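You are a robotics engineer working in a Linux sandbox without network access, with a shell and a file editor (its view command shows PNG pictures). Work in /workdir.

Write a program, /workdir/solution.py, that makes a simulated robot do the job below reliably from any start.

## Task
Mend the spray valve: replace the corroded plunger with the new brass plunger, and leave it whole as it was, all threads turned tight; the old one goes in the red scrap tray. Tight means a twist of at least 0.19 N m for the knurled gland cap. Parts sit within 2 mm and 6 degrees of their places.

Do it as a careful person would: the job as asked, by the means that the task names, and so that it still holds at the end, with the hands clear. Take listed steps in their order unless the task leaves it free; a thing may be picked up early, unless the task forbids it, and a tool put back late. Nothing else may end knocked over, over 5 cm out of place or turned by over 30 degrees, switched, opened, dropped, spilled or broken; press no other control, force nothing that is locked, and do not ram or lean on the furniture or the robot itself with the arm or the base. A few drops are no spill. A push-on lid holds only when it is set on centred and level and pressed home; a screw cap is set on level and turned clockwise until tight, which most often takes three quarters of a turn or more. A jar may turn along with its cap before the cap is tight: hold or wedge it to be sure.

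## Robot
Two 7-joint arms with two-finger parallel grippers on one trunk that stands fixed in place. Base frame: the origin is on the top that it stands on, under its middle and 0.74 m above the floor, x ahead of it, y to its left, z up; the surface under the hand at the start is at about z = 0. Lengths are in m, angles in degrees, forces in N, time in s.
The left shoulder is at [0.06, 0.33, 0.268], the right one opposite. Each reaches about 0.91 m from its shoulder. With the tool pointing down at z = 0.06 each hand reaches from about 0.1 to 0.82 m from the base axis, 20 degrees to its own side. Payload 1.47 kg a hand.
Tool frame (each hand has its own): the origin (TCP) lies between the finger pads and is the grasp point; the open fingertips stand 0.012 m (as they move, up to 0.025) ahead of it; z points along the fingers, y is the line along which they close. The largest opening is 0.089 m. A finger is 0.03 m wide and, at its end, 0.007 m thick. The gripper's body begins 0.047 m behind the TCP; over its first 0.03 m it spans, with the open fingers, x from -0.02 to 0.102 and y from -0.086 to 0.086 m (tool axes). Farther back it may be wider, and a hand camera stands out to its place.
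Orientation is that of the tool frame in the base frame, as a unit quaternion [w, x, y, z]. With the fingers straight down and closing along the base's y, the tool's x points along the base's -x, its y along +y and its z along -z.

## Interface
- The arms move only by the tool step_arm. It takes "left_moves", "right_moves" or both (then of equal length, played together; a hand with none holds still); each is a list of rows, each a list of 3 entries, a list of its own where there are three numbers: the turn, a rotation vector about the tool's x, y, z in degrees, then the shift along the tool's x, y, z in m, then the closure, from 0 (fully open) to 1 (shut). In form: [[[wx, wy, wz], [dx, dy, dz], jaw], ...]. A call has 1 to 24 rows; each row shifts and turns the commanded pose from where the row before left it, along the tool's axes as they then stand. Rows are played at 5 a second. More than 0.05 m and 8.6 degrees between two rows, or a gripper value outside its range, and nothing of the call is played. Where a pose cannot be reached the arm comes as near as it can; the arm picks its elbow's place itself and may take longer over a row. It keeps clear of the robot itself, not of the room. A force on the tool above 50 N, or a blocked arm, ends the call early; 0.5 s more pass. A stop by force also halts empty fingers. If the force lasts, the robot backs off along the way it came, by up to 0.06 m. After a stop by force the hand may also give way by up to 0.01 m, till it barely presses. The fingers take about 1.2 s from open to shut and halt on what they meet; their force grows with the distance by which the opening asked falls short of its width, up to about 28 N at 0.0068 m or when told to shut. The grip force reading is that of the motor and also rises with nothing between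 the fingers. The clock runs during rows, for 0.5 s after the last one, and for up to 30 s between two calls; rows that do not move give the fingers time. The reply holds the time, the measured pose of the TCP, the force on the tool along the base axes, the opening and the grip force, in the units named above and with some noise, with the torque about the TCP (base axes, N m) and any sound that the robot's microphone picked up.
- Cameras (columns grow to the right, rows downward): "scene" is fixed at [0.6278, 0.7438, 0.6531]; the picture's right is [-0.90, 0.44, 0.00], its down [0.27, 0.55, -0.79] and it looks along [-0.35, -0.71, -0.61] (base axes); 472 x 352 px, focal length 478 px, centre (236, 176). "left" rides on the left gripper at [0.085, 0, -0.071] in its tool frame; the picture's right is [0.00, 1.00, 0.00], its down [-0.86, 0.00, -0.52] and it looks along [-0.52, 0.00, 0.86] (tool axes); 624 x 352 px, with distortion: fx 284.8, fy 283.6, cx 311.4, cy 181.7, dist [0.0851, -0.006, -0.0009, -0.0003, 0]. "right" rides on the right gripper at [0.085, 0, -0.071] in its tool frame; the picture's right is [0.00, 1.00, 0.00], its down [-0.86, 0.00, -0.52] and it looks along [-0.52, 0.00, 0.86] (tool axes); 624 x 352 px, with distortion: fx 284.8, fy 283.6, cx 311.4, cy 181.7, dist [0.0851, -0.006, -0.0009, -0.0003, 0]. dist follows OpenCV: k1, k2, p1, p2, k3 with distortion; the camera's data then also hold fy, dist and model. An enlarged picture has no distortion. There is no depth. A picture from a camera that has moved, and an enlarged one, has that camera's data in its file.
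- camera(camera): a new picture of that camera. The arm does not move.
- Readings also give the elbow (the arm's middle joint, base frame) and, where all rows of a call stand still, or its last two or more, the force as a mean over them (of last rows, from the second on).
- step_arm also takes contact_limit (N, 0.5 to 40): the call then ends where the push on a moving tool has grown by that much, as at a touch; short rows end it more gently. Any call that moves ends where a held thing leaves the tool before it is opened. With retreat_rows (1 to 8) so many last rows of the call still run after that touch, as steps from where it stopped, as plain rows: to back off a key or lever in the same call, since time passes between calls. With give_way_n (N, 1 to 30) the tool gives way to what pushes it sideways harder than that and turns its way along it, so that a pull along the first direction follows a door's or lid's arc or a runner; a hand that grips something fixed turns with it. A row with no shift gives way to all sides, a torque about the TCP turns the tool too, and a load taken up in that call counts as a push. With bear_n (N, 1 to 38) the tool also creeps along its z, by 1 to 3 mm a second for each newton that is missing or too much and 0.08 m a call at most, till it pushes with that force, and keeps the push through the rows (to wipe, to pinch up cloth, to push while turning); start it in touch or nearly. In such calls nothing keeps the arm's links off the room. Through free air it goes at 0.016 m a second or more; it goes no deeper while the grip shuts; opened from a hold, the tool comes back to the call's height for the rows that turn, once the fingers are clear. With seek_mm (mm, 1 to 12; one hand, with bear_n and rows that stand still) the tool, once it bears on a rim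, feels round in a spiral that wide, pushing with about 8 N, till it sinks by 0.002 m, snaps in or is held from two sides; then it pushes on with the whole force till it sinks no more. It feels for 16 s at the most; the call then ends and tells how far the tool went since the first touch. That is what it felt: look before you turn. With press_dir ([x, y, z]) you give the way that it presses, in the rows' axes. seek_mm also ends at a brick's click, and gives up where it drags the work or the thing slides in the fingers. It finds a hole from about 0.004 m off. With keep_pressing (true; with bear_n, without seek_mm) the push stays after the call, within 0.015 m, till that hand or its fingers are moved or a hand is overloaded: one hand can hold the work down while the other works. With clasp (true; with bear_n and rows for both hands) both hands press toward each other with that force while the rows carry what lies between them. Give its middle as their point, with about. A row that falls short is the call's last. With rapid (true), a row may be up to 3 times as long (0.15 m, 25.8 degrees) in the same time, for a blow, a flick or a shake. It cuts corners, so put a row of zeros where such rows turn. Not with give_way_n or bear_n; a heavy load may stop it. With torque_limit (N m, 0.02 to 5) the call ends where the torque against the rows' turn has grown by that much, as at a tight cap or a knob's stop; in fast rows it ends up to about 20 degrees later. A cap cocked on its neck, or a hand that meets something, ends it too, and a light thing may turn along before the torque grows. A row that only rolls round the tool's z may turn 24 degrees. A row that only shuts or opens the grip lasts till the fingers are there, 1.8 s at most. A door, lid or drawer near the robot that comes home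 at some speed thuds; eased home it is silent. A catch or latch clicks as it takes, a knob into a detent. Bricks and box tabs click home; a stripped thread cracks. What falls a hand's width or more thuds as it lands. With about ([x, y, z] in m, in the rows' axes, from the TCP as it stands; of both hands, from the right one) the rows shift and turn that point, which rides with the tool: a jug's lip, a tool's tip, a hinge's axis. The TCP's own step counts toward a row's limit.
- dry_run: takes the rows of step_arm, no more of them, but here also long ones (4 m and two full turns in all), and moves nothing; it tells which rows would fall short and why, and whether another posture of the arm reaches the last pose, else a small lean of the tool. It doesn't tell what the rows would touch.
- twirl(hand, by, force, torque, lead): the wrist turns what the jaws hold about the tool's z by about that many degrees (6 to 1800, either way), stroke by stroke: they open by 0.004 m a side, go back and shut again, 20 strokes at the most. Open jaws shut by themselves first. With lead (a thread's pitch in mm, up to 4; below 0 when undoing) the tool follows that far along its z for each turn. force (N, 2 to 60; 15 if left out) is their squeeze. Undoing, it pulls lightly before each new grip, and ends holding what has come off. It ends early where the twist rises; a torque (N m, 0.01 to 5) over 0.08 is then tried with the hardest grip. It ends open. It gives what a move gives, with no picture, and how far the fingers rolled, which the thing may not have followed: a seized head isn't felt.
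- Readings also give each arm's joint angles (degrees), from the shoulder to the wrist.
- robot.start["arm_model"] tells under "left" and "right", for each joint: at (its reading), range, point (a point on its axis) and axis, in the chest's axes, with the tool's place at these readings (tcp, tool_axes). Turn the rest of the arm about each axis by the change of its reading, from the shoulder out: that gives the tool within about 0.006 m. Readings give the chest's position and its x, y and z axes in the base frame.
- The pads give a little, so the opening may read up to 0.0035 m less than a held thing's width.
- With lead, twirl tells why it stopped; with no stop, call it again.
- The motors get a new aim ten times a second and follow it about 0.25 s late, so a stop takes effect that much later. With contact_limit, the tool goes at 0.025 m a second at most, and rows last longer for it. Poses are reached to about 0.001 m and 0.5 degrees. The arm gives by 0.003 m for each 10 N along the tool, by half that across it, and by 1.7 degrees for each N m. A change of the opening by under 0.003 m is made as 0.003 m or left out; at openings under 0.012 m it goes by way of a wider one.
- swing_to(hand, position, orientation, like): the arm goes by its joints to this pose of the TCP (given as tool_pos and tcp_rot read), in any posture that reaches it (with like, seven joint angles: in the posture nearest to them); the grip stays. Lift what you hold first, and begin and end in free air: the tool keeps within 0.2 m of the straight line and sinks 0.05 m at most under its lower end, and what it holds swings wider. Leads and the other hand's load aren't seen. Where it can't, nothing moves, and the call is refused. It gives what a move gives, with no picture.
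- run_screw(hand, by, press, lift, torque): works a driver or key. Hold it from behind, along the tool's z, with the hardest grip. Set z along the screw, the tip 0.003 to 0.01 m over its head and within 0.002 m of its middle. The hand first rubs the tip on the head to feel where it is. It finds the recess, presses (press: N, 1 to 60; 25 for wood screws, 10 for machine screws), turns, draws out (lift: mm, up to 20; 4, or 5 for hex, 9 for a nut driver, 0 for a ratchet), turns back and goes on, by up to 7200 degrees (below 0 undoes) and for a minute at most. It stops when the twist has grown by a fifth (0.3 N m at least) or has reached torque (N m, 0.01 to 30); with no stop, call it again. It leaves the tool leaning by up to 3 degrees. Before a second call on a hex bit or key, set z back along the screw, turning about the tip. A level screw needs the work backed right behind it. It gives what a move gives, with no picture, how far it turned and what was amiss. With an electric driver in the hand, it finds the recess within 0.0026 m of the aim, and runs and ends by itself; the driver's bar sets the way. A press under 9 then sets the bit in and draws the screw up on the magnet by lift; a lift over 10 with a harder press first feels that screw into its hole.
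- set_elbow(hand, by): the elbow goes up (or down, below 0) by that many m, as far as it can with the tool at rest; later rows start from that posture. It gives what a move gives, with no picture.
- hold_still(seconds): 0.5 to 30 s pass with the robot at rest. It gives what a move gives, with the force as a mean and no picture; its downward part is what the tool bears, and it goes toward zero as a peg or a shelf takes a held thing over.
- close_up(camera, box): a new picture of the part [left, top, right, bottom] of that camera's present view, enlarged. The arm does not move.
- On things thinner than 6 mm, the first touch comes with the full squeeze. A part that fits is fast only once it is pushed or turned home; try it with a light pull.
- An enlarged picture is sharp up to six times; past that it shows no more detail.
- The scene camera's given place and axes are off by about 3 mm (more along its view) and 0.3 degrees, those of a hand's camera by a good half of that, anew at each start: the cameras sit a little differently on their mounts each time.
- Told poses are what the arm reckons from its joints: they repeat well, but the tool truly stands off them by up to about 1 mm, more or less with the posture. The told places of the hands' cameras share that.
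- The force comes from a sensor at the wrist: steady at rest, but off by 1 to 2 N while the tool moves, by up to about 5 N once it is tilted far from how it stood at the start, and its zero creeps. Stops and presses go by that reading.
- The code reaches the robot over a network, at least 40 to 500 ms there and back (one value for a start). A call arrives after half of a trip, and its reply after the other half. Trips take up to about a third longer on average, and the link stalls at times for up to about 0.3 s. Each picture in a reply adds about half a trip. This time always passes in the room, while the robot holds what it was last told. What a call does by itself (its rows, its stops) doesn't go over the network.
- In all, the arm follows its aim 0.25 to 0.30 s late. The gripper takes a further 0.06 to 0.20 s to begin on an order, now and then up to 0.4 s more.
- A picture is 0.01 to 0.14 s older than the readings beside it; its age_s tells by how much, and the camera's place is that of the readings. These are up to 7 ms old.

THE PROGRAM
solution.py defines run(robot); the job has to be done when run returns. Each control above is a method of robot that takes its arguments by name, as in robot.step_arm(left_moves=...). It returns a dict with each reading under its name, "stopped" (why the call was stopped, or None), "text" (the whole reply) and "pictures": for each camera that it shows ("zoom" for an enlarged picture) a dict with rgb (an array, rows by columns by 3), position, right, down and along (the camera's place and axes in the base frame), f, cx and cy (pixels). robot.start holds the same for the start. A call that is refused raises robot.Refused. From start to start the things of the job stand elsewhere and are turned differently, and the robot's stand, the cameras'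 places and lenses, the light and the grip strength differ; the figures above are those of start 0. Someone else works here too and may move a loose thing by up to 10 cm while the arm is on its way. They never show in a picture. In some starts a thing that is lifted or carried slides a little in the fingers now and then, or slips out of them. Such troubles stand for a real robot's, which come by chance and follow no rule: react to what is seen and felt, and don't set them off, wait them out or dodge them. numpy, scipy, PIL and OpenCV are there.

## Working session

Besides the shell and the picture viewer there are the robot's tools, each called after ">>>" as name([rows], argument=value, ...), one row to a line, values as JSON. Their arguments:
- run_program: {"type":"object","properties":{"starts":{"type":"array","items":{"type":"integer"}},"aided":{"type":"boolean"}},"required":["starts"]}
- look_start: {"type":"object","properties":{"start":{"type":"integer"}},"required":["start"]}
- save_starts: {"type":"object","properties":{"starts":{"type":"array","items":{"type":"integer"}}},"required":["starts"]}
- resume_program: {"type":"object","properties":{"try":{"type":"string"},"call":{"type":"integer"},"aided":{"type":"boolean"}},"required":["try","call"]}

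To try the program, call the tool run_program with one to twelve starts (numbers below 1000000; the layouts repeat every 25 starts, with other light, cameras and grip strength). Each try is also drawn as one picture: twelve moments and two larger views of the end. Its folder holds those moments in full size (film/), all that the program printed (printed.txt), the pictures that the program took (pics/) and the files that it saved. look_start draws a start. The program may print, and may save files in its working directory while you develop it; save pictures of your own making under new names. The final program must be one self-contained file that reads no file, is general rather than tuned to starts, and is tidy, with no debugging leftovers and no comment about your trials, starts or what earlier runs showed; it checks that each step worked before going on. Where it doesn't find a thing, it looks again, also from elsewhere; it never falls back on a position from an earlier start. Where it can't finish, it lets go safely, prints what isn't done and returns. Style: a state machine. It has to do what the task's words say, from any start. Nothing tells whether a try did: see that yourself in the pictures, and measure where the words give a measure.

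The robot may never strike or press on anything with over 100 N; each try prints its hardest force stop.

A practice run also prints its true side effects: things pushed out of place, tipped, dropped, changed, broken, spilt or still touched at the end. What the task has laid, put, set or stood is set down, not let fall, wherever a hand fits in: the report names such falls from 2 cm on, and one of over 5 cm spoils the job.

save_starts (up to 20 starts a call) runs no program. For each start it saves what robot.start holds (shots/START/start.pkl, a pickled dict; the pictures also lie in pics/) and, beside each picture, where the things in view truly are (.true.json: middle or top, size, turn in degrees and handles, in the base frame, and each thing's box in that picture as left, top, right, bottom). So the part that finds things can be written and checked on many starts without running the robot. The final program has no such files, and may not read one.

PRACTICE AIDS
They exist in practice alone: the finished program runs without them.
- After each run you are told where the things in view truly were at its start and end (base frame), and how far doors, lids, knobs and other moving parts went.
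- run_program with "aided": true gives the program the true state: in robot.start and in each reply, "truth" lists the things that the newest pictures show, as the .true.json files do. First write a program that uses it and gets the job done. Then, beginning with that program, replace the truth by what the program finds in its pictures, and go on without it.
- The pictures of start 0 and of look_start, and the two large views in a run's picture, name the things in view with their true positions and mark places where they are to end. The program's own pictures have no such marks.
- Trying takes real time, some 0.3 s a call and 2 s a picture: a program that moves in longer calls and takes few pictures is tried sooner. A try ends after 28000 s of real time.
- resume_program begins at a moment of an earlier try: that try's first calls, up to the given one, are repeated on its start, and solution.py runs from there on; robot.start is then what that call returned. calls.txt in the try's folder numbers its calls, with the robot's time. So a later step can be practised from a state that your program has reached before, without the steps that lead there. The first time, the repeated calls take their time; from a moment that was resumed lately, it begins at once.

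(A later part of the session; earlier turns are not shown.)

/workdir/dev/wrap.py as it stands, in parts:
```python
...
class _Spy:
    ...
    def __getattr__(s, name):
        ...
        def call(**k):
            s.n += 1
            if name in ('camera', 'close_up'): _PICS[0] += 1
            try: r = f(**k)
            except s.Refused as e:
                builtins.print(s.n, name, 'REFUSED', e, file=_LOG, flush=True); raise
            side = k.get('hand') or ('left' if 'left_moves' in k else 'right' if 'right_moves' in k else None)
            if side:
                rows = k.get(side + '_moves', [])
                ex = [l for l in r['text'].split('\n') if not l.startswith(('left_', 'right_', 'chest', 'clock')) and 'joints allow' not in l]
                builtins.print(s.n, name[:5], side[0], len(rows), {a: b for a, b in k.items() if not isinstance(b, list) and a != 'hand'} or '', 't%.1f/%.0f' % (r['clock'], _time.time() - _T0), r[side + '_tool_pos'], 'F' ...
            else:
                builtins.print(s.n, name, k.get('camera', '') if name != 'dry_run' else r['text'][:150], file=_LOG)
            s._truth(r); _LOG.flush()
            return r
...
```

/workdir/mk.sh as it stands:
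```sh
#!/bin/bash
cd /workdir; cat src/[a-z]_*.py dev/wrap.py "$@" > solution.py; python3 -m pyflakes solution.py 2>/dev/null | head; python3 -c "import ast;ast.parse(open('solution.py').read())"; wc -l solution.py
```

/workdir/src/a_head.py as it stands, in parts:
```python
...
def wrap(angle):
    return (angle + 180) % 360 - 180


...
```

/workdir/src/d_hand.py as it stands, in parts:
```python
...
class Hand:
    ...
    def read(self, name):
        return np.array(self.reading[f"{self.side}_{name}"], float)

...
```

```bash
cd /workdir && cat src/d_hand.py
```

```text
# ---------------------------------------------------------------- the robot

FINGER_LEAD = 0.0254    # of the fingertips before the TCP, at small openings
FULL_OPENING = 0.089
FINGER_WIDTH = 0.03
SQUEEZE = 0.007
TWIST_LIMIT = 128       # of the wrist's roll, either side of its middle
REACH = (0.205, 0.69)


class Hitch(Exception):
    """A step did not go as it should."""


@dataclass(frozen=True, eq=False)
class Aim:
    """A pose of the tool with its fingers closing on the level; yaw is the side on which the camera rides."""
    position: np.ndarray
    yaw: float
    pitch: float = 0.0

    @property
    def rotation(self):
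        return turn(UP, self.yaw) @ np.diag([1.0, -1, -1]) @ turn(NORTH, self.pitch)

    def at(self, z):
        return Aim(at_height(self.position, z), self.yaw, self.pitch)

    def raised(self, by):
        return self.at(self.position[2] + by)

    def towards(self, other, share):
        return Aim(*[a + (b - a) * share for a, b in zip((self.position, self.yaw, self.pitch),
                                                         (other.position, other.yaw, other.pitch))])


def tcp_over_tips(yaw, pitch):
    """The way to the TCP from the point under the middle of the fingertips that is level with their lowest corner."""
    cos, sin = heading(pitch)[:2]
    return -FINGER_LEAD * sin * heading(yaw) + (FINGER_LEAD * cos + FINGER_WIDTH / 2 * abs(sin)) * UP


def hand_clearance(aims, opening, posts):
    """The room between the hand and some posts (x, y, radius, top), for each of the aims."""
    places, yaws, pitches = (np.array(values) for values in zip(*((aim.position, aim.yaw, aim.pitch) for aim in aims)))
    cos, sin = heading(pitches).T[:2, :, None]
    room = np.ones(len(aims))
    for xs, zs, side in (((-0.015, 0.015), (FINGER_LEAD, 0.007), opening / 2 + 0.008),
                         ((-0.015, 0.015), (0.007, -0.013), opening / 2 + 0.017),
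                         ((-0.020, 0.020), (-0.013, -0.047), opening / 2 + 0.045),
                         ((-0.020, 0.102), (-0.047, -0.077), 0.086),
                         ((-0.045, 0.110), (-0.077, -0.200), 0.086),
                         ((-0.090, 0.090), (-0.200, -0.380), 0.090)):
        x, z = grid(xs, zs).reshape(-1, 2).T
        ahead, low = x * cos + z * sin, places[:, 2:] + (x * sin - z * cos).min(axis=1, keepdims=True)
        tall = posts[posts[:, 3] > low.min()]
        along, across = (heading(yaws + angle)[:, :2] @ tall[:, :2].T
                         - (heading(yaws + angle) * places).sum(axis=1, keepdims=True) for angle in (0, 90))
        beyond = np.maximum(along - ahead.max(axis=1, keepdims=True), ahead.min(axis=1, keepdims=True) - along)
        gap = np.hypot(np.maximum(beyond, 0), np.maximum(np.abs(across) - side, 0)) - tall[:, 2]
        room = np.minimum(room, np.where(tall[:, 3] > low, gap, 1).min(axis=1))
    return room


class Arm:
    """The kinematics of one arm."""

    def __init__(self, start, side):
        model = start["arm_model"][side]
        chest, axes = np.array(start["chest position"]), np.array(start["chest axes"])
        self.readings = np.array(model["at"])
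        self.points, self.axes = chest + model["point"] @ axes, unit(model["axis"] @ axes)
        self.tcp, self.tool = chest + model["tcp"] @ axes, (model["tool_axes"] @ axes).T
        self.base = at_height(self.points[0], 0)

    def forward(self, angles):
        rotation, shift, points, axes = np.eye(3), np.zeros(3), [], []
        for point, axis, angle in zip(self.points, self.axes, angles - self.readings):
            points.append(rotation @ point + shift)
            axes.append(rotation @ axis)
            joint = turn(axis, angle)
            shift, rotation = shift + rotation @ (point - joint @ point), rotation @ joint
        return rotation @ self.tcp + shift, rotation @ self.tool, np.array(points), np.array(axes)

    def upright_posture(self, aim):
        """Joint angles that reach an aim with the elbow straight over the line from the shoulder."""
        angles = np.array([bearing(aim.position - self.base) * self.axes[0, 2], 0, 0, 60, 0, 60, 0])
        _, rotation, _, axes = self.forward(angles)
        angles[6] = wrap(aim.yaw - bearing(rotation[:, 0])) * np.sign(axes[6, 2])
        free = [0, 1, 3, 4, 5, 6]
        for _ in range(25):
            position, rotation, points, axes = self.forward(angles)
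            error = np.r_[aim.position - position, 0.3 * Rotation.from_matrix(aim.rotation @ rotation.T).as_rotvec()]
            jacobian = np.vstack([np.cross(axes, position - points).T, 0.3 * axes.T])[:, free]
            change = np.degrees(np.linalg.solve(jacobian.T @ jacobian + 1e-4 * np.eye(6), jacobian.T @ error))
            angles[free] += change / max(1, np.abs(change).max() / 20)
        return wrap(angles)


class Hand:
    """One hand with its camera. It keeps track of the pose that it was last told."""

    def __init__(self, robot, side):
        self.robot, self.side, self.reading = robot, side, robot.start
        self.arm = Arm(robot.start, side)
        self.width = FULL_OPENING
        self.aim = self.aim_at(self.position, bearing(self.rotation[:, 0]))
        self.told = self.position, self.rotation
        self.height_unsure, self.adrift = False, True
        self.first_picture = robot.start["pictures"][side]
        self.first_pose = self.position, self.rotation
        self.gains = white_balance([self.first_picture])
        camera = View(self.first_picture)
        self.mount = camera.axes @ (camera.eye - self.position)

    def read(self, name):
        return np.array(self.reading[f"{self.side}_{name}"], float)

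    @property
    def position(self):
        return self.read("tool_pos")

    @property
    def rotation(self):
        return Rotation.from_quat(np.roll(self.read("tcp_rot"), -1)).as_matrix()

    def azimuth(self, point):
        return bearing(point - self.arm.base)

    def aim_at(self, position, yaw, pitch=0.0):
        """An aim whose yaw is counted from the wrist's middle, so that no move rolls through its end stop."""
        return Aim(position, self.azimuth(position) + wrap(yaw - self.azimuth(position)), pitch)

    def aim_near(self, position):
        """An aim with the present yaw, as far as the wrist allows it."""
        azimuth = self.azimuth(position)
        return Aim(position, azimuth + np.clip(self.aim.yaw - azimuth, -TWIST_LIMIT, TWIST_LIMIT))

    def circle(self, position):
        """Three aims that put the camera on different sides of a position, the nearest first."""
        azimuth = self.azimuth(position)
        return [Aim(position, azimuth + twist * (1 if self.aim.yaw > azimuth else -1)) for twist in (115, 0, -115)]

    def reaches(self, points):
        distance = apart(points, self.arm.base)
        return (distance > REACH[0]) & (distance < REACH[1])

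    def swing(self, aim, posture=None):
        posture = self.arm.upright_posture(aim) if posture is None else posture
        try:
            self.reading = self.robot.swing_to(
                hand=self.side, position=aim.position.tolist(),
                orientation=np.roll(Rotation.from_matrix(aim.rotation).as_quat(), 1).tolist(),
                like=posture.tolist())
        except self.robot.Refused as refusal:
            raise Hitch(f"the arm finds no way: {refusal}") from refusal
        self.aim, self.told = aim, (aim.position, aim.rotation)
        self.height_unsure = self.adrift = False
        if self.reading["stopped"]:
            self.halted()
            raise Hitch(self.reading["stopped"])

    def park(self, twist=1):
        """Draws the hand up and in, along the way that its arm already points."""
        azimuth = self.azimuth(self.aim.position)
        twist *= np.clip(self.aim.yaw - azimuth, -TWIST_LIMIT, TWIST_LIMIT)
        self.swing(Aim(self.arm.base + 0.27 * heading(azimuth) + 0.61 * UP, azimuth + twist))

    def steady(self):
        """Raises an elbow that has swung aside, and tells the robot the aim anew where a stop has blurred it."""
        if abs(self.read("joint angles")[2]) > 50:
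            self.reading, self.adrift = self.robot.set_elbow(hand=self.side, by=0.2), True
        if self.adrift:
            self.swing(self.aim, self.read("joint angles"))

    def halted(self):
        """Takes the measured pose for the told one, as the robot does after a stop."""
        rotation = self.rotation
        yaw = bearing(rotation[:, 1]) + 90
        self.told, self.adrift = (self.position, rotation), True
        self.aim = Aim(self.position, self.aim.yaw + wrap(yaw - self.aim.yaw),
                       np.degrees(np.arctan2(rotation[2, 0], -rotation[2, 2])))

    def path(self, aims, step=0.04, roll=23.5):
        path, last = [], self.aim
        for aim in aims:
            shift = np.linalg.norm(aim.position - last.position)
            turned = np.hypot(aim.yaw - last.yaw, aim.pitch - last.pitch)
            rolls_only = apart(aim.position, last.position) < 1e-9 and shift < 0.003 and aim.pitch == last.pitch == 0
            count = int(np.ceil(max(shift / step, turned / (roll if rolls_only else 8), 1e-9)))
            path += [last.towards(aim, (i + 1) / count) for i in range(count)]
            last = aim
        return path

    def rows(self, path):
        rows, (position, rotation) = [], self.told
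        for aim in path:
            rows.append([Rotation.from_matrix(rotation.T @ aim.rotation).as_rotvec(degrees=True).round(5).tolist(),
                         (rotation.T @ (aim.position - position)).round(7).tolist(),
                         float(np.clip(1 - self.width / FULL_OPENING, 0, 1))])
            position, rotation = aim.position, aim.rotation
        return {f"{self.side}_moves": rows}

    def can_follow(self, aims):
        path = self.path(aims)
        sparse = path[::-int(np.ceil(len(path) / 24))][::-1]
        return "fall short" not in self.robot.dry_run(**self.rows(sparse))["text"]

    def send(self, path, **limits):
        self.reading = self.robot.step_arm(**self.rows(path), **limits)
        self.aim, self.told = path[-1], (path[-1].position, path[-1].rotation)

    def play(self, path, limits):
        """Plays one call's rows; tells whether one of the limits ended it."""
        start, position = self.aim, path[-1].position
        self.send(path, **limits)
        stopped = self.reading["stopped"]
        if stopped and "contact_limit" in limits and "as was asked" in stopped:
            line = position - start.position
            self.aim = start.towards(path[-1], np.clip((self.position - start.position) @ line / (line @ line), 0, 1))
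            self.told, self.height_unsure = (self.aim.position, self.aim.rotation), True
        elif stopped and "torque_limit" in limits and "torque" in stopped:
            self.aim = min([start] + path, key=lambda aim: angle_between(aim.rotation[:, 0], self.rotation[:, 0]))
            self.halted()
        elif stopped or np.linalg.norm(self.position - position) > (0.012 if limits else 0.006):
            self.aim = min([start] + path, key=lambda aim: angle_between(aim.rotation[:, 0], self.rotation[:, 0]))
            self.halted()
            raise Hitch(stopped or "the arm fell short of its aim")
        return bool(stopped)

    def move(self, *aims, width=None, step=0.04, roll=23.5, **limits):
        """Moves along straight lines through the aims; tells whether one of the limits ended the move."""
        if width is not None:
            self.width = width
        path = self.path(aims, step, roll)
        for i in range(0, len(path), 24):
            if self.play(path[i:i + 24], limits):
                return True
        if self.height_unsure and not limits and path[-1].position[2] > path[0].position[2]:
            self.aim, self.height_unsure = self.aim.at(self.position[2]), False
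            self.told = self.aim.position, self.aim.rotation
        return False

    def seek(self, force):
        """Bears down and feels round for the opening that the held part has missed."""
        self.send([self.aim] * 2, bear_n=force, seek_mm=4)
        self.halted()

    def grips(self, width):
        return abs(self.read("opening") - width) < 0.004 and self.read("gripper_force") > 5

    def set_opening(self, width):
        self.move(self.aim, width=width)

    def look(self):
        return View(self.robot.camera(camera=self.side)["pictures"][self.side], self.gains, self.position, self.mount)

    def look_closely(self, points, margin):
        """An enlarged view of the points and of a margin round them."""
        first_position, first_rotation = self.first_pose
        as_at_first = first_position + (points - self.position) @ self.rotation @ first_rotation.T
        camera = View(self.first_picture)
        pixels = camera.project(as_at_first[:, None] + margin * grid(*[(-0.7, 0.7)] * 3).reshape(-1, 3)).reshape(-1, 2)
        low = np.clip(pixels.min(axis=0), 0, camera.size - 60)
        high = np.clip(pixels.max(axis=0), low + 60, camera.size)
        reply = self.robot.close_up(camera=self.side, box=[int(value) for value in (*low, *high)])
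        return View(reply["pictures"]["zoom"], self.gains, self.position, self.mount)
```

```bash
cd /workdir && sed -n 1,330p src/e_job.py
```

```text
# ---------------------------------------------------------------- the job

HIGH, LOW = 0.15, 0.09  # the hand or its load passes over the valve at the first, over loose parts at the second
OVER_VALVE = 0.185      # heights of the TCP for a look
OVER_TRAY = 0.105
SPARE_OPENING = 0.014
PITCHES = (-30, 72)     # at which the hand can come down to the table
SCOOP = -25             # pitch at which a lying part is taken; a quarter turn from there stands it up
TIGHT = 0.28            # N m, well over what is asked
SURE, LIKELY = 0.42, 0.28       # scores of a fit
MOST_STEPS, MOST_HITCHES = 300, 25


def laying_pitch(part, axis):
    """The pitch at which to put down a part with this axis in the tool's frame, and its tilt by then.

    It is stood upright if the wrist allows that, else laid on its side; scrap may lie as it comes.
    """
    upright = round(np.degrees(np.arctan2(axis[0], -axis[2])), 2)
    ways = [(upright - tilt, tilt) for tilt in (0, 90, -90, 180, -180) if PITCHES[0] <= upright - tilt <= PITCHES[1]]
    return min(ways, key=lambda way: abs(way[0] if part is OLD else way[1]))


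class Job:
    """A state machine: each state is a method that does one step, checks it and returns the next state."""

    def __init__(self, robot):
        self.robot = robot
        self.hands = [Hand(robot, side) for side in ("left", "right")]
        self.scene_gains = white_balance([robot.start["pictures"]["scene"]])
        self.hand = None
        self.valve, self.sighted = None, False
        self.trays, self.plate, self.leaflet = {}, None, None
        self.lookouts, self.first_views = [], []    # aims that overlook the bench, and what they showed at first
        self.stack, self.perch = WORN, 0.0          # the parts on the valve, and how far the topmost is off its seat
        self.tight = False
        self.loose = {}                             # poses of the parts that are neither on the valve nor held
        self.last_seen, self.searched = {}, []      # where parts last were, and the spots searched in vain
        self.held = self.hold = None                # the part in the fingers, and its pose in the tool's frame
        self.hitches = 0
        self.chance = np.random.default_rng(0)

    def run(self):
        state = self.survey
        for _ in range(MOST_STEPS):
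            try:
                state = state()
            except Hitch as hitch:
                print(f"{state.__name__}: {hitch}")
                state, self.hitches = self.recover, self.hitches + 1
            if not state:
                return
            if self.hitches > MOST_HITCHES:
                break
        self.give_up()

    # ------------------------------------------------------------ states

    def survey(self):
        """Finds the valve and the trays, picks the arm that serves them best and parks the other."""
        pictures = self.robot.start["pictures"]
        views = [View(pictures["scene"], self.scene_gains)]
        views += [View(pictures[hand.side], hand.gains) for hand in self.hands]
        for twist in (None, 1, 0, -1):
            for hand in self.hands if twist is not None else ():
                with suppress(Hitch):
                    hand.park(twist)
                views += [hand.look(), View(self.robot.camera(camera="scene")["pictures"]["scene"], self.scene_gains)]
            valve = find_valve(views, capped=True)
            self.trays = {colour: find_tray(views, colour) for colour in TRAY_SIZES}
            if valve.score > 0.9 and all(tray.score > 0.5 for tray in self.trays.values()):
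                break
        else:
            raise Hitch("the valve or a tray is not to be seen")
        self.valve, self.last_seen[NEW] = valve.foot, self.trays["yellow"].centre
        places = np.array([self.valve] + [tray.centre for tray in self.trays.values()])
        busy, idle = sorted(self.hands, key=lambda hand: apart(places, hand.arm.base).max())
        idle.park()
        busy.swing(busy.aim_near(at_height(self.valve, 0.27)))
        self.hand = busy
        return self.choose

    def choose(self):
        if not self.sighted:
            return self.sight_valve
        if self.held:
            return self.put_on if self.held is self.wanted() and self.holds_true() else self.set_down
        if self.missing():
            return self.search
        if OLD in self.stack or not self.top_is_home():
            return self.unscrew if self.stack[-1] is GLAND else self.take_off
        return self.pick_up if self.wanted() or not self.scrapped() else self.inspect

    def sight_valve(self):
        """Finds the valve from high above, then its exact axis from three sides."""
        hand = self.hand
        self.travel(hand.aim_near(at_height(self.valve, 0.27)))
        self.valve = find_valve([hand.look()], CAP in self.stack, area_round(self.valve, 0.15), MM).foot
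        aims = hand.circle(at_height(self.valve, max(OVER_VALVE, self.level_at(self.valve))))
        if self.lookouts:
            self.valve = self.read_valve(self.views_from(aims, self.look_at_valve)).foot
        else:
            self.calibrate(aims)
        self.sighted = True
        return self.choose

    def search(self):
        """Looks over the bench for a part whose place is not known, and goes near whatever is new there."""
        part = self.missing()[0]
        if part is self.next_on_valve():
            self.visit_valve(self.hand.aim_near(self.valve).yaw, part)
            if part in self.stack:
                return self.choose
        views = self.look_over_bench()
        spots = find_spots(views, self.first_views, part.colour, self.known_balls(), self.last_seen[part])
        spots.insert(1, self.last_seen[part])
        spots = [spot for spot in spots if all(apart(spot, other) > 0.015 for other in self.searched)]
        self.searched = self.searched + spots[:4] if len(spots) > 4 else []
        best = Pose(self.valve)
        for spot in spots[:4]:
            if best.score < SURE:
                best = max(best, self.study(part, spot), key=lambda pose: pose.score)
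        if best.score < LIKELY:
            raise Hitch(f"the {part.name} is not to be found")
        self.loose[part], self.searched, self.first_views = best, [], self.first_views or views
        return self.choose

    def take_off(self):
        part = self.stack[-1]
        self.grasp_on_valve(part, self.hand.aim_near(self.valve).yaw)
        return self.lift_off

    def unscrew(self):
        hand = self.hand
        azimuth = hand.azimuth(self.valve)
        self.grasp_on_valve(GLAND, azimuth - TWIST_LIMIT)
        self.tight = False
        for _ in range(10):
            self.stroke(azimuth + TWIST_LIMIT)
            if hand.aim.position[2] > GLAND.seat + GLAND.grip + 0.8 * THREAD_LENGTH:
                level = hand.aim
                if not hand.move(level.raised(0.005), step=0.002, contact_limit=5):
                    self.hold = Pose(GLAND.grip * UP, -UP, 1.0)
                    return self.lift_off
                hand.move(level)
            self.regrip(azimuth - TWIST_LIMIT)
        raise Hitch("the gland cap does not come off")

    def lift_off(self):
        hand = self.hand
        self.stack, self.perch = self.stack[:-1], 0.0
        if hand.move(hand.aim.raised(0.008), contact_limit=25):
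            self.stack += (self.held,)
            raise Hitch(f"the {self.held.name} is stuck")
        hand.move(hand.aim.at(self.level_at(self.valve)))
        self.check_hold()
        self.check_valve()
        return self.choose

    def set_down(self):
        """Stands the held part on a bare spot of its tray, or lays it there if it cannot be stood up."""
        hand, part = self.hand, self.held
        colour = "red" if part is OLD else "yellow"
        view = self.visit_tray(colour)
        self.check_hold()
        aim = self.free_place(view, self.trays[colour], part)
        self.travel(aim.raised(0.025))
        if not hand.move(aim.raised(0.004), contact_limit=4):
            hand.move(aim.raised(-0.008), step=0.0015, contact_limit=2.5)
        if hand.position[2] > aim.position[2] + 0.018:
            raise Hitch(f"something is under the {part.name}")
        self.loose[part] = Pose(aim.position + aim.rotation @ self.hold.foot, aim.rotation @ self.hold.axis)
        self.release()
        self.visit_part(part, hand.aim)
        return self.choose

    def pick_up(self):
        hand = self.hand
        part = self.wanted() if self.scrapped() else OLD
        self.visit_part(part, self.grip_on(part))
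        self.grasp(part, self.loose[part], self.grip_on(part))
        del self.loose[part]
        hand.move(hand.aim.raised(0.02))
        self.check_hold()
        return self.choose

    def put_on(self):
        hand, part = self.hand, self.held
        yaw = hand.azimuth(self.valve) + TWIST_LIMIT if part is GLAND else hand.aim_near(self.valve).yaw
        self.travel(self.holding_aim(at_height(self.valve, HIGH), yaw))
        self.check_valve()
        self.check_hold()
        if part is not self.wanted() or not self.holds_true():
            return self.choose
        seat = part.seat + THREAD_LENGTH * (part is GLAND)
        aim = self.holding_aim(at_height(self.valve, seat), yaw)
        entry = NECK.height if part is NEW else NEW.seat + PLUNGER.height
        hand.move(aim.raised(entry - seat + 0.01))
        hand.move(aim.raised(0.003), step=0.004, contact_limit=4)
        if hand.position[2] > aim.position[2] + 0.006:
            hand.seek(force=5)
        else:
            hand.move(aim.raised(-0.006), step=0.0015, contact_limit=12 if part is CAP else 3)
        note("seated", part.name, (hand.position - aim.position) * 1000)
        if hand.position[2] > aim.position[2] + 0.008:
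            raise Hitch(f"the {part.name} does not go home")
        self.stack += (part,)
        return self.tighten if part is GLAND else self.let_go

    def tighten(self):
        """Runs the gland cap down till it bears, then turns it on in small steps till it takes the full twist."""
        hand = self.hand
        azimuth, top = hand.azimuth(self.valve), hand.aim.position[2]
        for stroke in range(10):
            if self.stroke(azimuth - TWIST_LIMIT, roll=23.5 if stroke < 5 else 12, torque_limit=0.1):
                if self.twist_home(azimuth):
                    break
            self.regrip(azimuth + TWIST_LIMIT)
        else:
            raise Hitch("the gland cap does not get tight")
        if top - hand.aim.position[2] < THREAD_LENGTH / 2:
            raise Hitch("the gland cap binds too soon")
        self.tight = True
        return self.let_go

    def let_go(self):
        hand = self.hand
        self.release()
        hand.move(hand.aim.at(OVER_VALVE))
        self.check_valve()
        if not self.top_is_home():
            raise Hitch(f"the {self.stack[-1].name} sits too high")
        return self.choose

    def inspect(self):
        """Makes sure that the old plunger is still in the scrap tray, and takes the hand clear."""
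        self.visit_part(OLD, self.grip_on(OLD))
        if not self.scrapped():
            return self.choose
        self.hand.move(self.hand.aim.at(0.25))
        print("The valve is mended and the corroded plunger is in the scrap tray.")
        return None

    def recover(self):
        """Backs straight out of whatever went wrong; a part that is still held is stood down and taken anew."""
        hand = self.hand
        if not hand:
            return self.survey
        if self.held and hand.grips(self.held.width) and self.held not in self.stack:
            self.hold.score = 0.0
        elif self.held or hand.read("gripper_force") > 5:
            self.release()
        clear = hand.aim.at(max(hand.aim.position[2], self.level_at(hand.position)))
        if hand.can_follow([clear]):
            hand.move(clear)
        else:
            hand.swing(hand.aim_near(at_height(self.valve, 0.35)))
        hand.steady()
        return self.choose

    def give_up(self):
        hand = self.hand
        if self.held and self.held not in self.stack:
            with suppress(Hitch):
                self.set_down()
        with suppress(Hitch):
            if self.held and self.held not in self.stack:
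                hand.move(hand.aim.at(0), contact_limit=4)
        with suppress(Hitch):
            if hand:
                self.release()
                hand.move(hand.aim.at(0.25))
        undone = [f"the {part.name} is not on the valve" for part in MENDED if part not in self.stack]
        undone += [f"the {part.name} is not home" for part in self.stack[-1:] if not self.top_is_home()]
        undone += ["the corroded plunger is not in the scrap tray"] * (not self.scrapped())
        print("Not done:", "; ".join(undone) or "the last check")

    # ------------------------------------------------------------ what is where

    def wanted(self):
        """The part of the mended valve that goes on next, if any."""
        return MENDED[len(self.stack)] if OLD not in self.stack and self.stack != MENDED else None

    def next_on_valve(self):
        """The part that could have dropped onto the valve as it now stands, if any."""
        if not self.stack and OLD in self.missing():
            return OLD
        return (MENDED + (None,))[len(self.stack)]

    def missing(self):
        return [part for part in WORN + (NEW,) if part not in (*self.stack, *self.loose, self.held)]

    def scrapped(self):
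        return OLD in self.loose and self.trays["red"].margin(self.loose[OLD].along(PLUNGER)).min() > 0.008

    def top_is_home(self):
        return not self.stack or self.perch < self.stack[-1].play and (self.stack[-1] is not GLAND or self.tight)

    def holds_true(self):
        """Whether the held part sits in the fingers as it has to for going on the valve."""
        off = np.linalg.norm(self.hold.foot - self.held.grip * UP)
        return self.hold.score > 0 and self.hold.axis[2] < -0.999 and off < 0.005

    def floor_under(self, point):
        tops = [surface.centre[2] for surface in (*self.trays.values(), self.plate) if surface.margin(point) > 0]
        return at_height(point, max(tops, default=0.0))

    def known_balls(self):
        """Balls (x, y, z, radius) that cover the valve and the loose parts."""
        balls = [(*self.valve[:2], z, 0.022) for z in np.arange(0.03, 0.135, 0.01)] + [(*self.valve[:2], 0.02, 0.036)]
        return balls + [(*point, part.shape.radius + 0.006)
                        for part, pose in self.loose.items() for point in pose.along(part.shape)]

    def obstacles(self, but=None):
        """What stands on the table, as posts (x, y, radius, top)."""
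        posts = [(*self.valve[:2], 0.02, 0.14), (*self.valve[:2], 0.05, 0.035)]
        posts += [(*point[:2], 0.002, TRAY_RIM) for tray in self.trays.values() for point in tray.rim()]
        posts += [(*point[:2], part.shape.radius, point[2] + part.shape.radius)
                  for part, pose in self.loose.items() if part is not but for point in pose.along(part.shape)]
        return np.array(posts + (head_posts(self.plate) + leaflet_posts(self.leaflet) if self.plate else []))

    # ------------------------------------------------------------ looks

    def views_from(self, aims, look):
        views = []
        for aim in aims:
            self.travel(aim, width=None if self.held else FULL_OPENING)
            views.append(look())
        return views
```

```bash
cd /workdir && sed -n 330,600p src/e_job.py
```

```text
    def calibrate(self, aims):
        """Sights the valve's cap from several sides, which tells both its axis and how the camera truly sits."""
        hand, guess = self.hand, Pose(at_height(self.valve, CAP.seat))
        sightings, offsets = [], []
        for view in self.views_from(aims, lambda: hand.look_closely(guess.along(CAP.shape), 0.03)):
            pose = fit([view], CAP.shape, guess, 0.009)
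            pose = fit([view], CAP.shape, pose, 0.003, shifts=(EAST, NORTH, unit(view.eye - pose.foot)))
            if pose.score < LIKELY:
                raise Hitch("the valve is not where it seemed to be")
            sightings.append(pose.foot - CAP.seat * UP)
            offsets.append(np.hstack([np.eye(3)[:, :2], -view.axes.T]))
        solution = np.linalg.lstsq(np.vstack(offsets), np.concatenate(sightings), rcond=None)[0]
        note("sight", solution, (np.vstack(offsets) @ solution - np.concatenate(sightings)) * 1000)
        self.valve, hand.mount = at_height(solution, 0), hand.mount + solution[2:]

    def look_over_bench(self):
        """Views of the whole bench, always from the same aims; they also tell where the larger things stand."""
        hand = self.hand
        if not self.lookouts:
            aims = hand.circle(at_height(self.valve, 0.34))
            tray = self.trays["yellow"].centre
            yaw = hand.azimuth(tray) + aims[-1].yaw - hand.azimuth(self.valve)
            self.lookouts = aims + [Aim(at_height(tray + 0.04 * heading(yaw), 0.24), yaw)]
        views = self.views_from(self.lookouts, hand.look)
        self.plate, self.leaflet = find_plate(views, self.valve), find_leaflet(views, self.valve)
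        note("bench", self.plate.yaw, self.leaflet.centre, self.leaflet.yaw, self.leaflet.score)
        for colour in self.trays:
            self.track_tray(colour, views)
        return views

    def track_tray(self, colour, views):
        """Corrects the place of a tray, if the views show it well, and carries its parts along."""
        old, new = self.trays[colour], find_tray(views, colour)
        note("tray", colour, new.centre, new.yaw, new.score)
        if new.score > 0.5 and apart(new.centre, old.centre) < 0.2:
            self.trays[colour] = new
            for pose in self.loose.values():
                if old.margin(pose.foot) > 0 and apart(new.centre, old.centre) > 0.03:
                    pose.foot = pose.foot + new.centre - old.centre

    def visit_tray(self, colour):
        """Looks at a tray from over its middle, and returns the view."""
        hand = self.hand
        for level in (0, 0.3, 0.2):
            before = self.trays[colour]
            self.travel(hand.aim_near(at_height(before.centre, max(level, self.level_at(before.centre)))))
            view = hand.look()
            self.track_tray(colour, [view])
            if self.trays[colour] is not before and apart(self.trays[colour].centre, before.centre) < 0.02:
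                return view
        raise Hitch(f"the {colour} tray is not to be seen")

    def study(self, part, spot):
        """The pose of a part that may lie anyhow near a spot, as seen from three sides."""
        hand, spot = self.hand, at_height(spot, 0.01)
        aims = [aim for aim in hand.circle(at_height(spot, self.level_at(spot))) if hand.can_follow(self.route(aim))]
        if len(aims) < 2:
            return Pose(spot)
        views = self.views_from(aims, lambda: hand.look_closely(spot[None], 0.035 + 0.7 * part.shape.height))
        pose = find_part(views, part, spot)
        middle = pose.at(part.shape.height / 2)
        note("study", part.name, middle, "tilt", round(angle_between(pose.axis, UP)), round(bearing(pose.axis)), pose.score)
        others = [self.valve] + [other.at(thing.shape.height / 2) for thing, other in self.loose.items()]
        if apart(np.array(others), middle).min() < 0.008:
            return Pose(spot)
        return Pose(self.floor_under(middle), UP, pose.score) if pose.upright else pose

    def visit_part(self, part, aim):
        """Measures the pose of a loose part anew; one look from over the aim will do if it stands upright."""
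        guess = self.loose.pop(part)
        spot = self.last_seen[part] = guess.at(part.shape.height / 2)
        pose = Pose(self.floor_under(spot))
        if guess.upright and not aim.pitch:
            self.travel(aim.at(OVER_TRAY), width=part.width + SPARE_OPENING)
            view = self.hand.look_closely(pose.along(part.shape), part.shape.radius + 0.02)
            pose = fit([view], part.shape, pose, 0.012)
            note("measure", part.name, (pose.foot - guess.foot) * 1000, pose.score)
        if pose.score < SURE:
            pose = self.study(part, spot)
        if pose.score < LIKELY:
            raise Hitch(f"the {part.name} is not where it was")
        self.loose[part] = pose

    def visit_valve(self, yaw, part):
        self.travel(Aim(at_height(self.valve, OVER_VALVE), yaw), width=part.width + SPARE_OPENING)
        self.check_valve()

    def look_at_valve(self):
        return self.hand.look_closely(self.valve + np.outer([0.06, 0.145], UP), 0.025)

    def read_valve(self, views):
        """Reads which parts are on the valve and how high the topmost sits, and returns the valve's pose."""
        expected, fallen = self.stack, self.next_on_valve()
        stacks = [expected, expected[:-1]] + [expected + (fallen,)] * (fallen in self.missing())
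        readings = [(stack, perch * MM) for stack in stacks for perch in np.arange(0, 21.1, 1.5)]
        pose = Pose(self.valve)
        for blur in (0.6 * MM, 0.3 * MM):
            stack, perch = max(readings, key=lambda reading: match(views, stack_shape(*reading), pose, blur))
            pose = fit(views, stack_shape(stack, perch), pose, 0.003, keep=2)
        note("valve", len(stack), perch, (pose.foot - self.valve) * 1000, pose.score)
        if pose.score < LIKELY or self.sighted and apart(pose.foot, self.valve) > 0.002:
            self.sighted = False
            raise Hitch("the valve does not look as it should")
        self.stack, self.perch = stack, perch
        if len(stack) < len(expected):
            self.last_seen[expected[-1]] = self.valve
            raise Hitch(f"the {expected[-1].name} is not on the valve")
        return pose

    def check_valve(self):
        self.read_valve([self.look_at_valve()])

    def check_hold(self):
        """Makes sure that the part is still in the fingers, and sees how far it has slid along them."""
        hand, part = self.hand, self.held
        if not hand.grips(part.width):
            raise Hitch(f"the {part.name} has slipped out")
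        if self.hold.axis[2] < -0.99:
            position, rotation = hand.position, hand.rotation
            guess = Pose(position + rotation @ self.hold.foot, rotation @ self.hold.axis)
            view = hand.look_closely(guess.along(part.shape), part.shape.radius + 0.014)
            pose = fit([view], part.shape, guess, (0.012, 0.001), shifts=rotation.T[[2, 1]])
            slide = (pose.foot - guess.foot) @ rotation[:, 2]
            note("hold", part.name, slide * 1000, self.hold.foot * 1000, pose.score)
            if slide > 0.002 and pose.score > LIKELY:
                self.hold.foot = self.hold.foot + slide * UP

    # ------------------------------------------------------------ plans

    def best_aim(self, aims, merits, part):
        """The aim that does best by its merit and by the room round the hand, of those that the arm can get to."""
        hand = self.hand
        robot = [(0, 0, 0.08, 1)] + [(*other.arm.base[:2], 0.07, 1) for other in self.hands]
        room = hand_clearance(aims, part.width + SPARE_OPENING, np.vstack([self.obstacles(but=part), robot]))
        twists, turns = np.abs([(aim.yaw - hand.azimuth(aim.position), aim.yaw - hand.aim.yaw) for aim in aims]).T
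        ratings = merits + np.minimum(room, 0.02) + 4 * np.minimum(room - 0.003, 0)
        ratings -= 2e-5 * turns + 3e-4 * np.maximum(twists - TWIST_LIMIT, 0)
        ratings += 0.0005 * self.hitches * self.chance.random(len(aims))
        ranked = [index for index in np.argsort(-ratings) if room[index] > -0.003]
        for rank in np.unique(np.geomspace(1, len(ranked), 40).astype(int)) if ranked else ():
            aim = aims[ranked[rank - 1]]
            if hand.can_follow(self.route(aim)):
                note("aim", aim.position, round(aim.yaw), aim.pitch, "rank", rank, "room", room[ranked[rank - 1]], "merit", merits[ranked[rank - 1]])
                return aim
        raise Hitch(f"there is no way for the hand to take or leave the {part.name}")

    def grip_on(self, part):
        """The aim at which to take a loose part: along its axis if it stands, else so as to right it."""
        hand, pose = self.hand, self.loose[part]
        yaws = bearing(pose.axis) + np.arange(0, 360, 10 if abs(pose.axis[2]) > 0.98 else 180)
        aims = [hand.aim_at(pose.at(part.grip), yaw) for yaw in yaws if pose.upright]
        merits = [0.11] * len(aims)
        for way in part.ways_up(pose):
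            point = way.along(part.shape)[3]
            level = max(point[2], way.at(part.shape.height / 2)[2])
            floor = max(self.floor_under(point)[2], level - 0.02)
            for yaw, pitch in itertools.product(yaws, (SCOOP, 0, -SCOOP)):
                tilt = laying_pitch(part, way.axis @ Aim(point, yaw, pitch).rotation)[1]
                for lift, shift in itertools.product((0.0005, 0.004, 0.008, 0.012), (0, -0.008, 0.008)):
                    tcp = at_height(point + shift * heading(yaw), floor + lift) + tcp_over_tips(yaw, pitch)
                    depth = level - floor - lift
                    aims.append(hand.aim_at(tcp, yaw, pitch))
                    merits.append(0.03 * (2 - abs(tilt) / 90) + min(depth, 0.012) + 10 * min(depth - 0.002, 0)
                                  - 0.3 * abs(shift))
        return self.best_aim(aims, np.array(merits), part)

    def free_place(self, view, tray, part):
        """The aim at which to let go of the held part on a bare spot of a tray."""
        pitch, tilt = laying_pitch(part, self.hold.axis)
        rotation = Aim(tray.centre, 0, pitch).rotation
        ahead, _, height = resting(part.shape, np.zeros(3), rotation @ self.hold.axis).foot - rotation @ self.hold.foot
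        extent = np.hypot(part.shape.radius, part.shape.height / 2 * (abs(tilt) == 90))
        places = tray.points(grid(*[np.arange(-0.096, 0.1, 0.012)] * 2).reshape(-1, 2))
        places = places[tray.margin(places) > extent + 0.022]
        others = [pose.foot for pose in self.loose.values() if tray.margin(pose.foot) > 0]
        spread = np.min([apart(places, other) for other in others], axis=0) if others else tray.margin(places)
        merits = 2 * np.minimum(bare_reach(view, places) - extent, 0.02) + 0.1 * spread - ~self.hand.reaches(places)
        twists = np.linspace(-TWIST_LIMIT, TWIST_LIMIT, 17)
        aims = [Aim(place + ahead * heading(yaw) + height * UP, yaw, pitch)
                for place in places for yaw in self.hand.azimuth(place) + twists]
        return self.best_aim(aims, np.repeat(merits, len(twists)), part)

    def level_at(self, point):
        """The height of the TCP at which the hand and its load pass over all that is near a point, at any yaw."""
        posts = self.obstacles()
        below = np.linalg.norm(self.hold.foot) if self.held else FINGER_LEAD
        over = np.interp(apart(posts, point) - posts[:, 2], (0.07, 0.11, 0.14, 0.16), (below + 0.01, 0, -0.04, -0.2))
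        return max(LOW + below, (posts[:, 3] + over).max())

    def route(self, aim):
        """The way to an aim: up, over what lies between with the fingers pointing down, and down."""
        start = self.hand.aim
        distance = apart(aim.position, start.position)
        if distance < 0.02 and max(abs(aim.yaw - start.yaw), abs(aim.pitch - start.pitch)) < 5:
            return [start.at(max(start.position[2], aim.position[2])), aim]
        stops = [Aim(start.position, start.yaw).towards(Aim(aim.position, aim.yaw), share)
                 for share in np.linspace(0, 1, 2 + int(distance / 0.035))]
        stops = [stop.at(max(stop.position[2], self.level_at(stop.position))) for stop in stops]
        return [start.at(stops[0].position[2]), *stops, aim.at(stops[-1].position[2]), aim]

    def holding_aim(self, foot, yaw):
        """The aim at which the foot of a part that is held true is at a place."""
        return Aim(foot - Aim(foot, yaw).rotation @ self.hold.foot, yaw)

    # ------------------------------------------------------------ movements

    def travel(self, aim, width=None):
        route = self.route(aim)
        if len(route) > 2:
            self.hand.move(route.pop(0))
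            self.hand.steady()
        self.hand.move(*route, width=width)

    def grasp_on_valve(self, part, yaw):
        self.visit_valve(yaw, part)
        pose = Pose(at_height(self.valve, part.seat + self.perch))
        self.grasp(part, pose, Aim(pose.at(part.grip), yaw))

    def grasp(self, part, pose, aim):
        hand = self.hand
        top = pose.foot[2] + underside(part.shape, -pose.axis)
        self.travel(aim.at(top + 0.035), width=part.width + SPARE_OPENING)
        if hand.move(aim, contact_limit=4):
            if hand.position[2] > aim.position[2] + 0.003:
                raise Hitch(f"the fingers met something on the way to the {part.name}")
            hand.move(hand.aim.raised(0.001))
        hand.set_opening(part.width - SQUEEZE)
        note("grip", part.name, hand.read("opening"), hand.read("gripper_force"))
        if not hand.grips(part.width):
            raise Hitch(f"the fingers missed the {part.name}")
        in_plane = aim.rotation * [1, 0, 1]
        holds = [Pose((way.foot - hand.position) @ in_plane, unit(way.axis @ in_plane), 1.0)
                 for way in part.ways_up(pose)]
        self.held, self.hold = part, min(holds, key=lambda hold: abs(laying_pitch(part, hold.axis)[1]))

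    def release(self):
        """Opens the fingers a little; what they held is missing until it is seen again."""
        hand = self.hand
        if self.held:
            self.last_seen[self.held] = hand.position
        width = self.held.width if self.held else hand.read("opening")
        self.held = self.hold = None
        hand.set_opening(min(width + SPARE_OPENING, FULL_OPENING))

    def stroke(self, yaw, **options):
        """Turns the gland cap along its thread; tells whether a limit ended the turn."""
        aim = self.hand.aim
        return self.hand.move(Aim(aim.position + (yaw - aim.yaw) / 360 * THREAD_PITCH * UP, yaw), **options)

    def regrip(self, yaw):
        hand = self.hand
        hand.move(hand.aim, Aim(hand.aim.position, yaw), width=GLAND.width + 0.008)
        hand.set_opening(GLAND.width - SQUEEZE)
        if not hand.grips(GLAND.width):
            raise Hitch("the fingers missed the gland cap")

    def twist_home(self, azimuth):
        """Turns the gland cap on by small steps; tells whether it came to take the full twist."""
        hand = self.hand
        if hand.aim.yaw - azimuth < 50 - TWIST_LIMIT:
            self.regrip(azimuth - 40)
        for _ in range(15):
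            self.stroke(hand.aim.yaw - 4)
            if abs(hand.read("torque")[2]) > TIGHT:
                return True
        return False


def run(robot):
    Job(robot).run()
```

```bash
cd /workdir && for d in runs/020_*; do echo $d; grep -E '# (bench|spots|cpu|tint)|!!' $d/log.txt | cut -c1-260; done; cat sumr.py; cat dev/tl.py
```

```text
runs/020_start50
  # cpu find_leaflet 8.8
  # bench 217.0 [0.5784 0.0148 0.    ] -47.3515 0.5645
  # spots [(0.555, 0.273, 0.13), (0.487, 0.479, 0.1), (0.455, 0.435, 0.091), (0.423, 0.389, 0.087), (0.603, 0.343, 0.055)]
  # cpu find_spots 0.4
runs/020_start53
  # cpu find_leaflet 8.3
  # bench 185.0 [0.5997 0.0329 0.    ] -44.7075 0.5688
  # spots [(0.478, 0.308, 0.185), (0.41, 0.48, 0.09), (0.536, 0.364, 0.084), (0.588, 0.388, 0.038), (0.454, 0.248, 0.037)]
  # cpu find_spots 0.4
runs/020_start56
  # cpu find_leaflet 8.5
  # bench 235.0 [ 0.5401 -0.0007  0.    ] -45.5284 0.6141
  # spots [(0.52, 0.307, 0.193), (0.552, 0.371, 0.077), (0.366, 0.393, 0.064), (0.386, 0.435, 0.059), (0.346, 0.347, 0.054)]
  # cpu find_spots 0.6
runs/020_start59
  # cpu find_leaflet 8.6
  # bench 240.0 [0.5705 0.0766 0.    ] -38.25 0.609
  # spots [(0.517, 0.306, 0.12), (0.407, 0.47, 0.048), (0.343, 0.354, 0.047), (0.373, 0.41, 0.047), (0.427, 0.502, 0.045)]
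  # cpu find_spots 0.4
import re,sys,glob,numpy as np
# per run: hitches, slides (TCP z minus held part's centre z), things that moved
for d in sorted(glob.glob(f'/workdir/runs/{sys.argv[1]}*'),key=lambda d:int(d.split('start')[1])):
    L=open(d+'/log.txt').read().split('\n'); held=None; out=[]; seq=[]; first={}; ev=[]; state=''; p=np.zeros(3); n=0
    for l in L:
        m=re.match(r'(\d+) (step_|swing|hold_|twirl) . .*? t[\d./]+ \[([-\d.]+), ([-\d.]+), ([-\d.]+)\]',l)
        if m: p=np.array([float(x) for x in m.groups()[2:]]); n=m.group(1)
        if l.startswith('=='): state=l[3:]
        if (l.startswith('!!') and 'is mended' not in l) or 'Traceback' in l or 'REFUSED' in l: ev.append(f'@{n} '+l[:130])
        if m and 'STOP' in l and not re.search('changed by as|torque grew',l): ev.append(f'@{n} '+l[l.index('STOP'):][:110])
        if l.startswith('  # grip'): held=re.match(r'  # grip (.*?) 0\.',l).group(1); seq=[]; out.append((held,seq))
        m=re.match(r'      T (.*) \[(.*)\] (\S+) (\S+)',l)
        if m:
            c=np.array(eval(m.group(2))); k=m.group(1)
            if k==held and np.linalg.norm((c-p)[:2])<0.012 and abs((p-c)[2]-.023)<0.02: seq.append(((p-c)[2]*1000,float(m.group(3))))
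            elif k in first and k!=held and np.linalg.norm(c-first[k])>0.004 and not re.search('plunger|spring|bush|cap',k): ev.append(f'@{n} [{state}] {k} moved {first[k]}->{c}')
            elif k in first and k!=held and np.linalg.norm(c-first[k])>0.008: ev.append(f'@{n} [{state}] {k} moved {first[k]}->{c} tilt {m.group(3)}')
            first[k]=c
    for h,q in out:
        if len(q)>1:
            q=np.array(q)
            if np.ptp(q[:,0])>2.2 or q[:,1].max()>2: ev.append('slide %s %s tilt %s'%(h,' '.join('%.0f'%x for x in q[:,0]),q[:,1].max()))
    print(d.split('/')[-1],'calls',n,'OK' if any(l.startswith('!! The valve is mended') for l in L) else 'UNFINISHED'); [print('     ',e) for e in ev]
import sys,json,time,glob,pickle
from PIL import Image
exec(open('/workdir/src/a_head.py').read()); exec(open('/workdir/src/b_view.py').read())
np.set_printoptions(precision=4,suppress=True,linewidth=200)
def pic(path):
    c=json.load(open(path.replace('.png','.json'))); c['rgb']=np.array(Image.open(path).convert('RGB')); return c
def draw(view,items,scale=1,crop=None):
    im=cv2.resize(view.rgb.clip(0,255).astype(np.uint8),None,fx=scale,fy=scale,interpolation=cv2.INTER_CUBIC)
    allu=[]
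    for shape,pose in items:
        P,_=seen_outline(view,shape,pose); U=(view.project(P)+0.5)*scale-0.5; allu.append(U)
        for u in U: cv2.circle(im,(int(round(u[0])),int(round(u[1]))),max(0,scale//2),(255,0,0),-1)
    if crop:
        c=(np.vstack(allu).min(0)+np.vstack(allu).max(0))/2
        im=cv2.getRectSubPix(im,crop,(float(round(c[0]))+0.5,float(round(c[1]))+0.5))
    return im
def sheet(ims,n,out='/tmp/a.png'):
    h=max(i.shape[0] for i in ims); w=max(i.shape[1] for i in ims)
    M=np.zeros((h*((len(ims)+n-1)//n),w*n,3),np.uint8)
    for k,i in enumerate(ims): M[h*(k//n):h*(k//n)+i.shape[0],w*(k%n):w*(k%n)+i.shape[1]]=i
    Image.fromarray(M).save(out)
def ground(view,uv,z):
    d=np.r_[(np.array(uv)-view.centre)/view.focal,1]@view.axes
    return view.eye+d*(z-view.eye[2])/d[2]
def note(*a): pass
def records(run):
    d=glob.glob(f'/workdir/runs/{run}')[0]
    files=[f for f in sorted(glob.glob(d+'/pics/*.png'),key=lambda f:int(f.split('/')[-1].split('_')[0])) if '/000_' not in f]
    R=pickle.load(open(d+'/fits.pkl','rb'))
    for r in R: r['files']=files; r['run']=d.split('/')[-1]
    return R
def load(r,desc=None):
    out=[]
    for q in (r['views'] if desc is None else desc):
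        v=View(pic(r['files'][q['pic']]),q['gains']); v.eye=q['eye']; out.append(v)
    return out
CAM=np.array([[0,1,0],[-0.8552,0,-0.5183],[-0.5183,0,0.8552]])
def tool_of(p,mount=np.array([0.085,0,-0.0705])):
    v=View(p); Rt=v.axes.T@CAM; return v.eye-Rt@mount,Rt
```

```bash
cd /workdir && python3 - <<'E'
s=open('dev/wrap.py').read()
s=s.replace("side = k.get('hand') or ('left' if","side = None if name == 'dry_run' else k.get('hand') or ('left' if")
open('dev/wrap.py','w').write(s)
E
./mk.sh dev/inject.py
```

```text
1507 solution.py
```

>>> run_program(starts=[50,53,56,59], aided=true)

```text
start 50: the program ran to its end; ended at 881 s after 573 calls; force stops 0; side effects: none; picture: runs/021_start50/film.png
truly, at the start (base frame, m): clamped spray head middle [0.351, 0.125, 0.041], turned -143.0 degrees; new brass plunger middle [0.554, 0.271, 0.035], turned -125.0 degrees; blue push cap middle [0.391, 0.155, 0.129], turned -143.0 degrees; knurled gland cap middle [0.391, 0.155, 0.094], turned -143.0 degrees; valve scrap top [0.17, -0.028, 0.004], turned -135.0 degrees; spray valve leaflet middle [0.572, 0.012, 0.133], turned -136.0 degrees; red scrap tray middle [0.17, -0.028, 0.007], turned -135.0 degrees; yellow parts tray middle [0.524, 0.341, 0.007], turned -125.0 degrees; insulating tape middle [0.248, -0.346, 0.01], turned -135.0 degrees
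truly, at the end (base frame, m): clamped spray head middle [0.351, 0.125, 0.041], turned -143.0 degrees; gland bush middle [0.391, 0.155, 0.107], turned -162.0 degrees; blue push cap middle [0.391, 0.154, 0.129], turned -108.0 degrees; knurled gland cap middle [0.391, 0.155, 0.094], turned 41.0 degrees; corroded plunger middle [0.186, -0.065, 0.035], turned 175.0 degrees; valve scrap top [0.17, -0.028, 0.004], turned -135.0 degrees; red scrap tray middle [0.17, -0.028, 0.007], turned -135.0 degrees; insulating tape middle [0.248, -0.346, 0.01], turned -135.0 degrees; spray valve leaflet middle [0.572, 0.012, 0.133], turned -136.0 degrees
The valve is mended and the corroded plunger is in the scrap tray.

start 53: the program ran to its end; ended at 367 s after 259 calls; force stops 0; side effects: none; picture: runs/021_start53/film.png
truly, at the start (base frame, m): clamped spray head middle [0.329, 0.121, 0.041], turned -175.0 degrees; new brass plunger middle [0.476, 0.306, 0.035], turned -140.0 degrees; blue push cap middle [0.379, 0.125, 0.129], turned -175.0 degrees; knurled gland cap middle [0.379, 0.125, 0.094], turned -175.0 degrees; valve scrap top [0.17, -0.028, 0.004], turned -135.0 degrees; spray valve leaflet middle [0.592, 0.031, 0.133], turned -135.0 degrees; yellow parts tray middle [0.465, 0.381, 0.007], turned -140.0 degrees
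truly, at the end (base frame, m): clamped spray head middle [0.329, 0.121, 0.041], turned -175.0 degrees; new brass plunger middle [0.464, 0.182, 0.006], turned -123.0 degrees; return spring middle [0.48, 0.362, 0.015], turned 169.0 degrees; gland bush middle [0.414, 0.368, 0.009], turned -179.0 degrees; blue push cap middle [0.426, 0.443, 0.013], turned -120.0 degrees; knurled gland cap middle [0.52, 0.408, 0.026], turned -89.0 degrees; corroded plunger middle [0.194, -0.052, 0.035], turned 173.0 degrees; valve scrap top [0.17, -0.028, 0.004], turned -135.0 degrees; spray valve leaflet middle [0.592, 0.031, 0.133], turned -135.0 degrees; yellow parts tray middle [0.465, 0.381, 0.007], turned -140.0 degrees; red scrap tray middle [0.17, -0.028, 0.007], turned -135.0 degrees
Not done: the new brass plunger is not on the valve; the return spring is not on the valve; the gland bush is not on the valve; the knurled gland cap is not on the valve;

start 56: the program ran to its end; ended at 991 s after 479 calls; force stops 0; side effects: none; picture: runs/021_start56/film.png
truly, at the start (base frame, m): clamped spray head middle [0.332, 0.115, 0.041], turned -124.0 degrees; new brass plunger middle [0.52, 0.307, 0.035], turned -115.0 degrees; blue push cap middle [0.361, 0.157, 0.129], turned -124.0 degrees; knurled gland cap middle [0.361, 0.157, 0.094], turned -124.0 degrees; spray valve leaflet middle [0.53, -0.004, 0.133], turned -138.0 degrees; yellow parts tray middle [0.477, 0.37, 0.007], turned -115.0 degrees
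truly, at the end (base frame, m): clamped spray head middle [0.332, 0.115, 0.041], turned -124.0 degrees; new brass plunger middle [0.486, 0.179, 0.006], turned -66.0 degrees; return spring middle [0.515, 0.363, 0.015], turned -130.0 degrees; gland bush middle [0.523, 0.414, 0.009], turned -150.0 degrees; blue push cap middle [0.435, 0.419, 0.013], turned -125.0 degrees; knurled gland cap middle [0.426, 0.343, 0.026], turned -33.0 degrees; corroded plunger middle [0.187, -0.044, 0.035], turned 160.0 degrees; spray valve leaflet middle [0.53, -0.004, 0.133], turned -138.0 degrees; yellow parts tray middle [0.477, 0.37, 0.007], turned -115.0 degrees; torch middle [0.863, 0.255, 0.022], turned -115.0 degrees
Not done: the new brass plunger is not on the valve; the return spring is not on the valve; the gland bush is not on the valve; the knurled gland cap is not on the valve;

start 59: the program did not end by itself; ended at 244 s after 127 calls; force stops 0; side effects: none; picture: runs/021_start59/film.png
truly, at the start (base frame, m): clamped spray head middle [0.311, 0.134, 0.041], turned -121.0 degrees; new brass plunger middle [0.516, 0.304, 0.035], turned -119.0 degrees; blue push cap middle [0.337, 0.177, 0.129], turned -121.0 degrees; knurled gland cap middle [0.337, 0.177, 0.094], turned -121.0 degrees; valve scrap top [0.17, -0.028, 0.004], turned -135.0 degrees; spray valve leaflet middle [0.558, 0.067, 0.133], turned -130.0 degrees; yellow parts tray middle [0.479, 0.371, 0.007], turned -119.0 degrees
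truly, at the end (base frame, m): clamped spray head middle [0.31, 0.134, 0.041], turned -121.0 degrees; new brass plunger middle [0.516, 0.304, 0.035], turned -119.0 degrees; return spring middle [0.336, 0.177, 0.091], turned -121.0 degrees; gland bush middle [0.336, 0.177, 0.107], turned -121.0 degrees; blue push cap middle [0.442, 0.45, 0.013], turned -50.0 degrees; knurled gland cap middle [0.434, 0.358, 0.026], turned -73.0 degrees; corroded plunger middle [0.336, 0.177, 0.101], turned -121.0 degrees; valve scrap top [0.17, -0.028, 0.004], turned -135.0 degrees; yellow parts tray middle [0.478, 0.37, 0.007], turned -119.0 degrees; spray valve leaflet middle [0.558, 0.067, 0.133], turned -130.0 degrees; torch middle [0.863, 0.255, 0.022], turned -115.0 degrees
```

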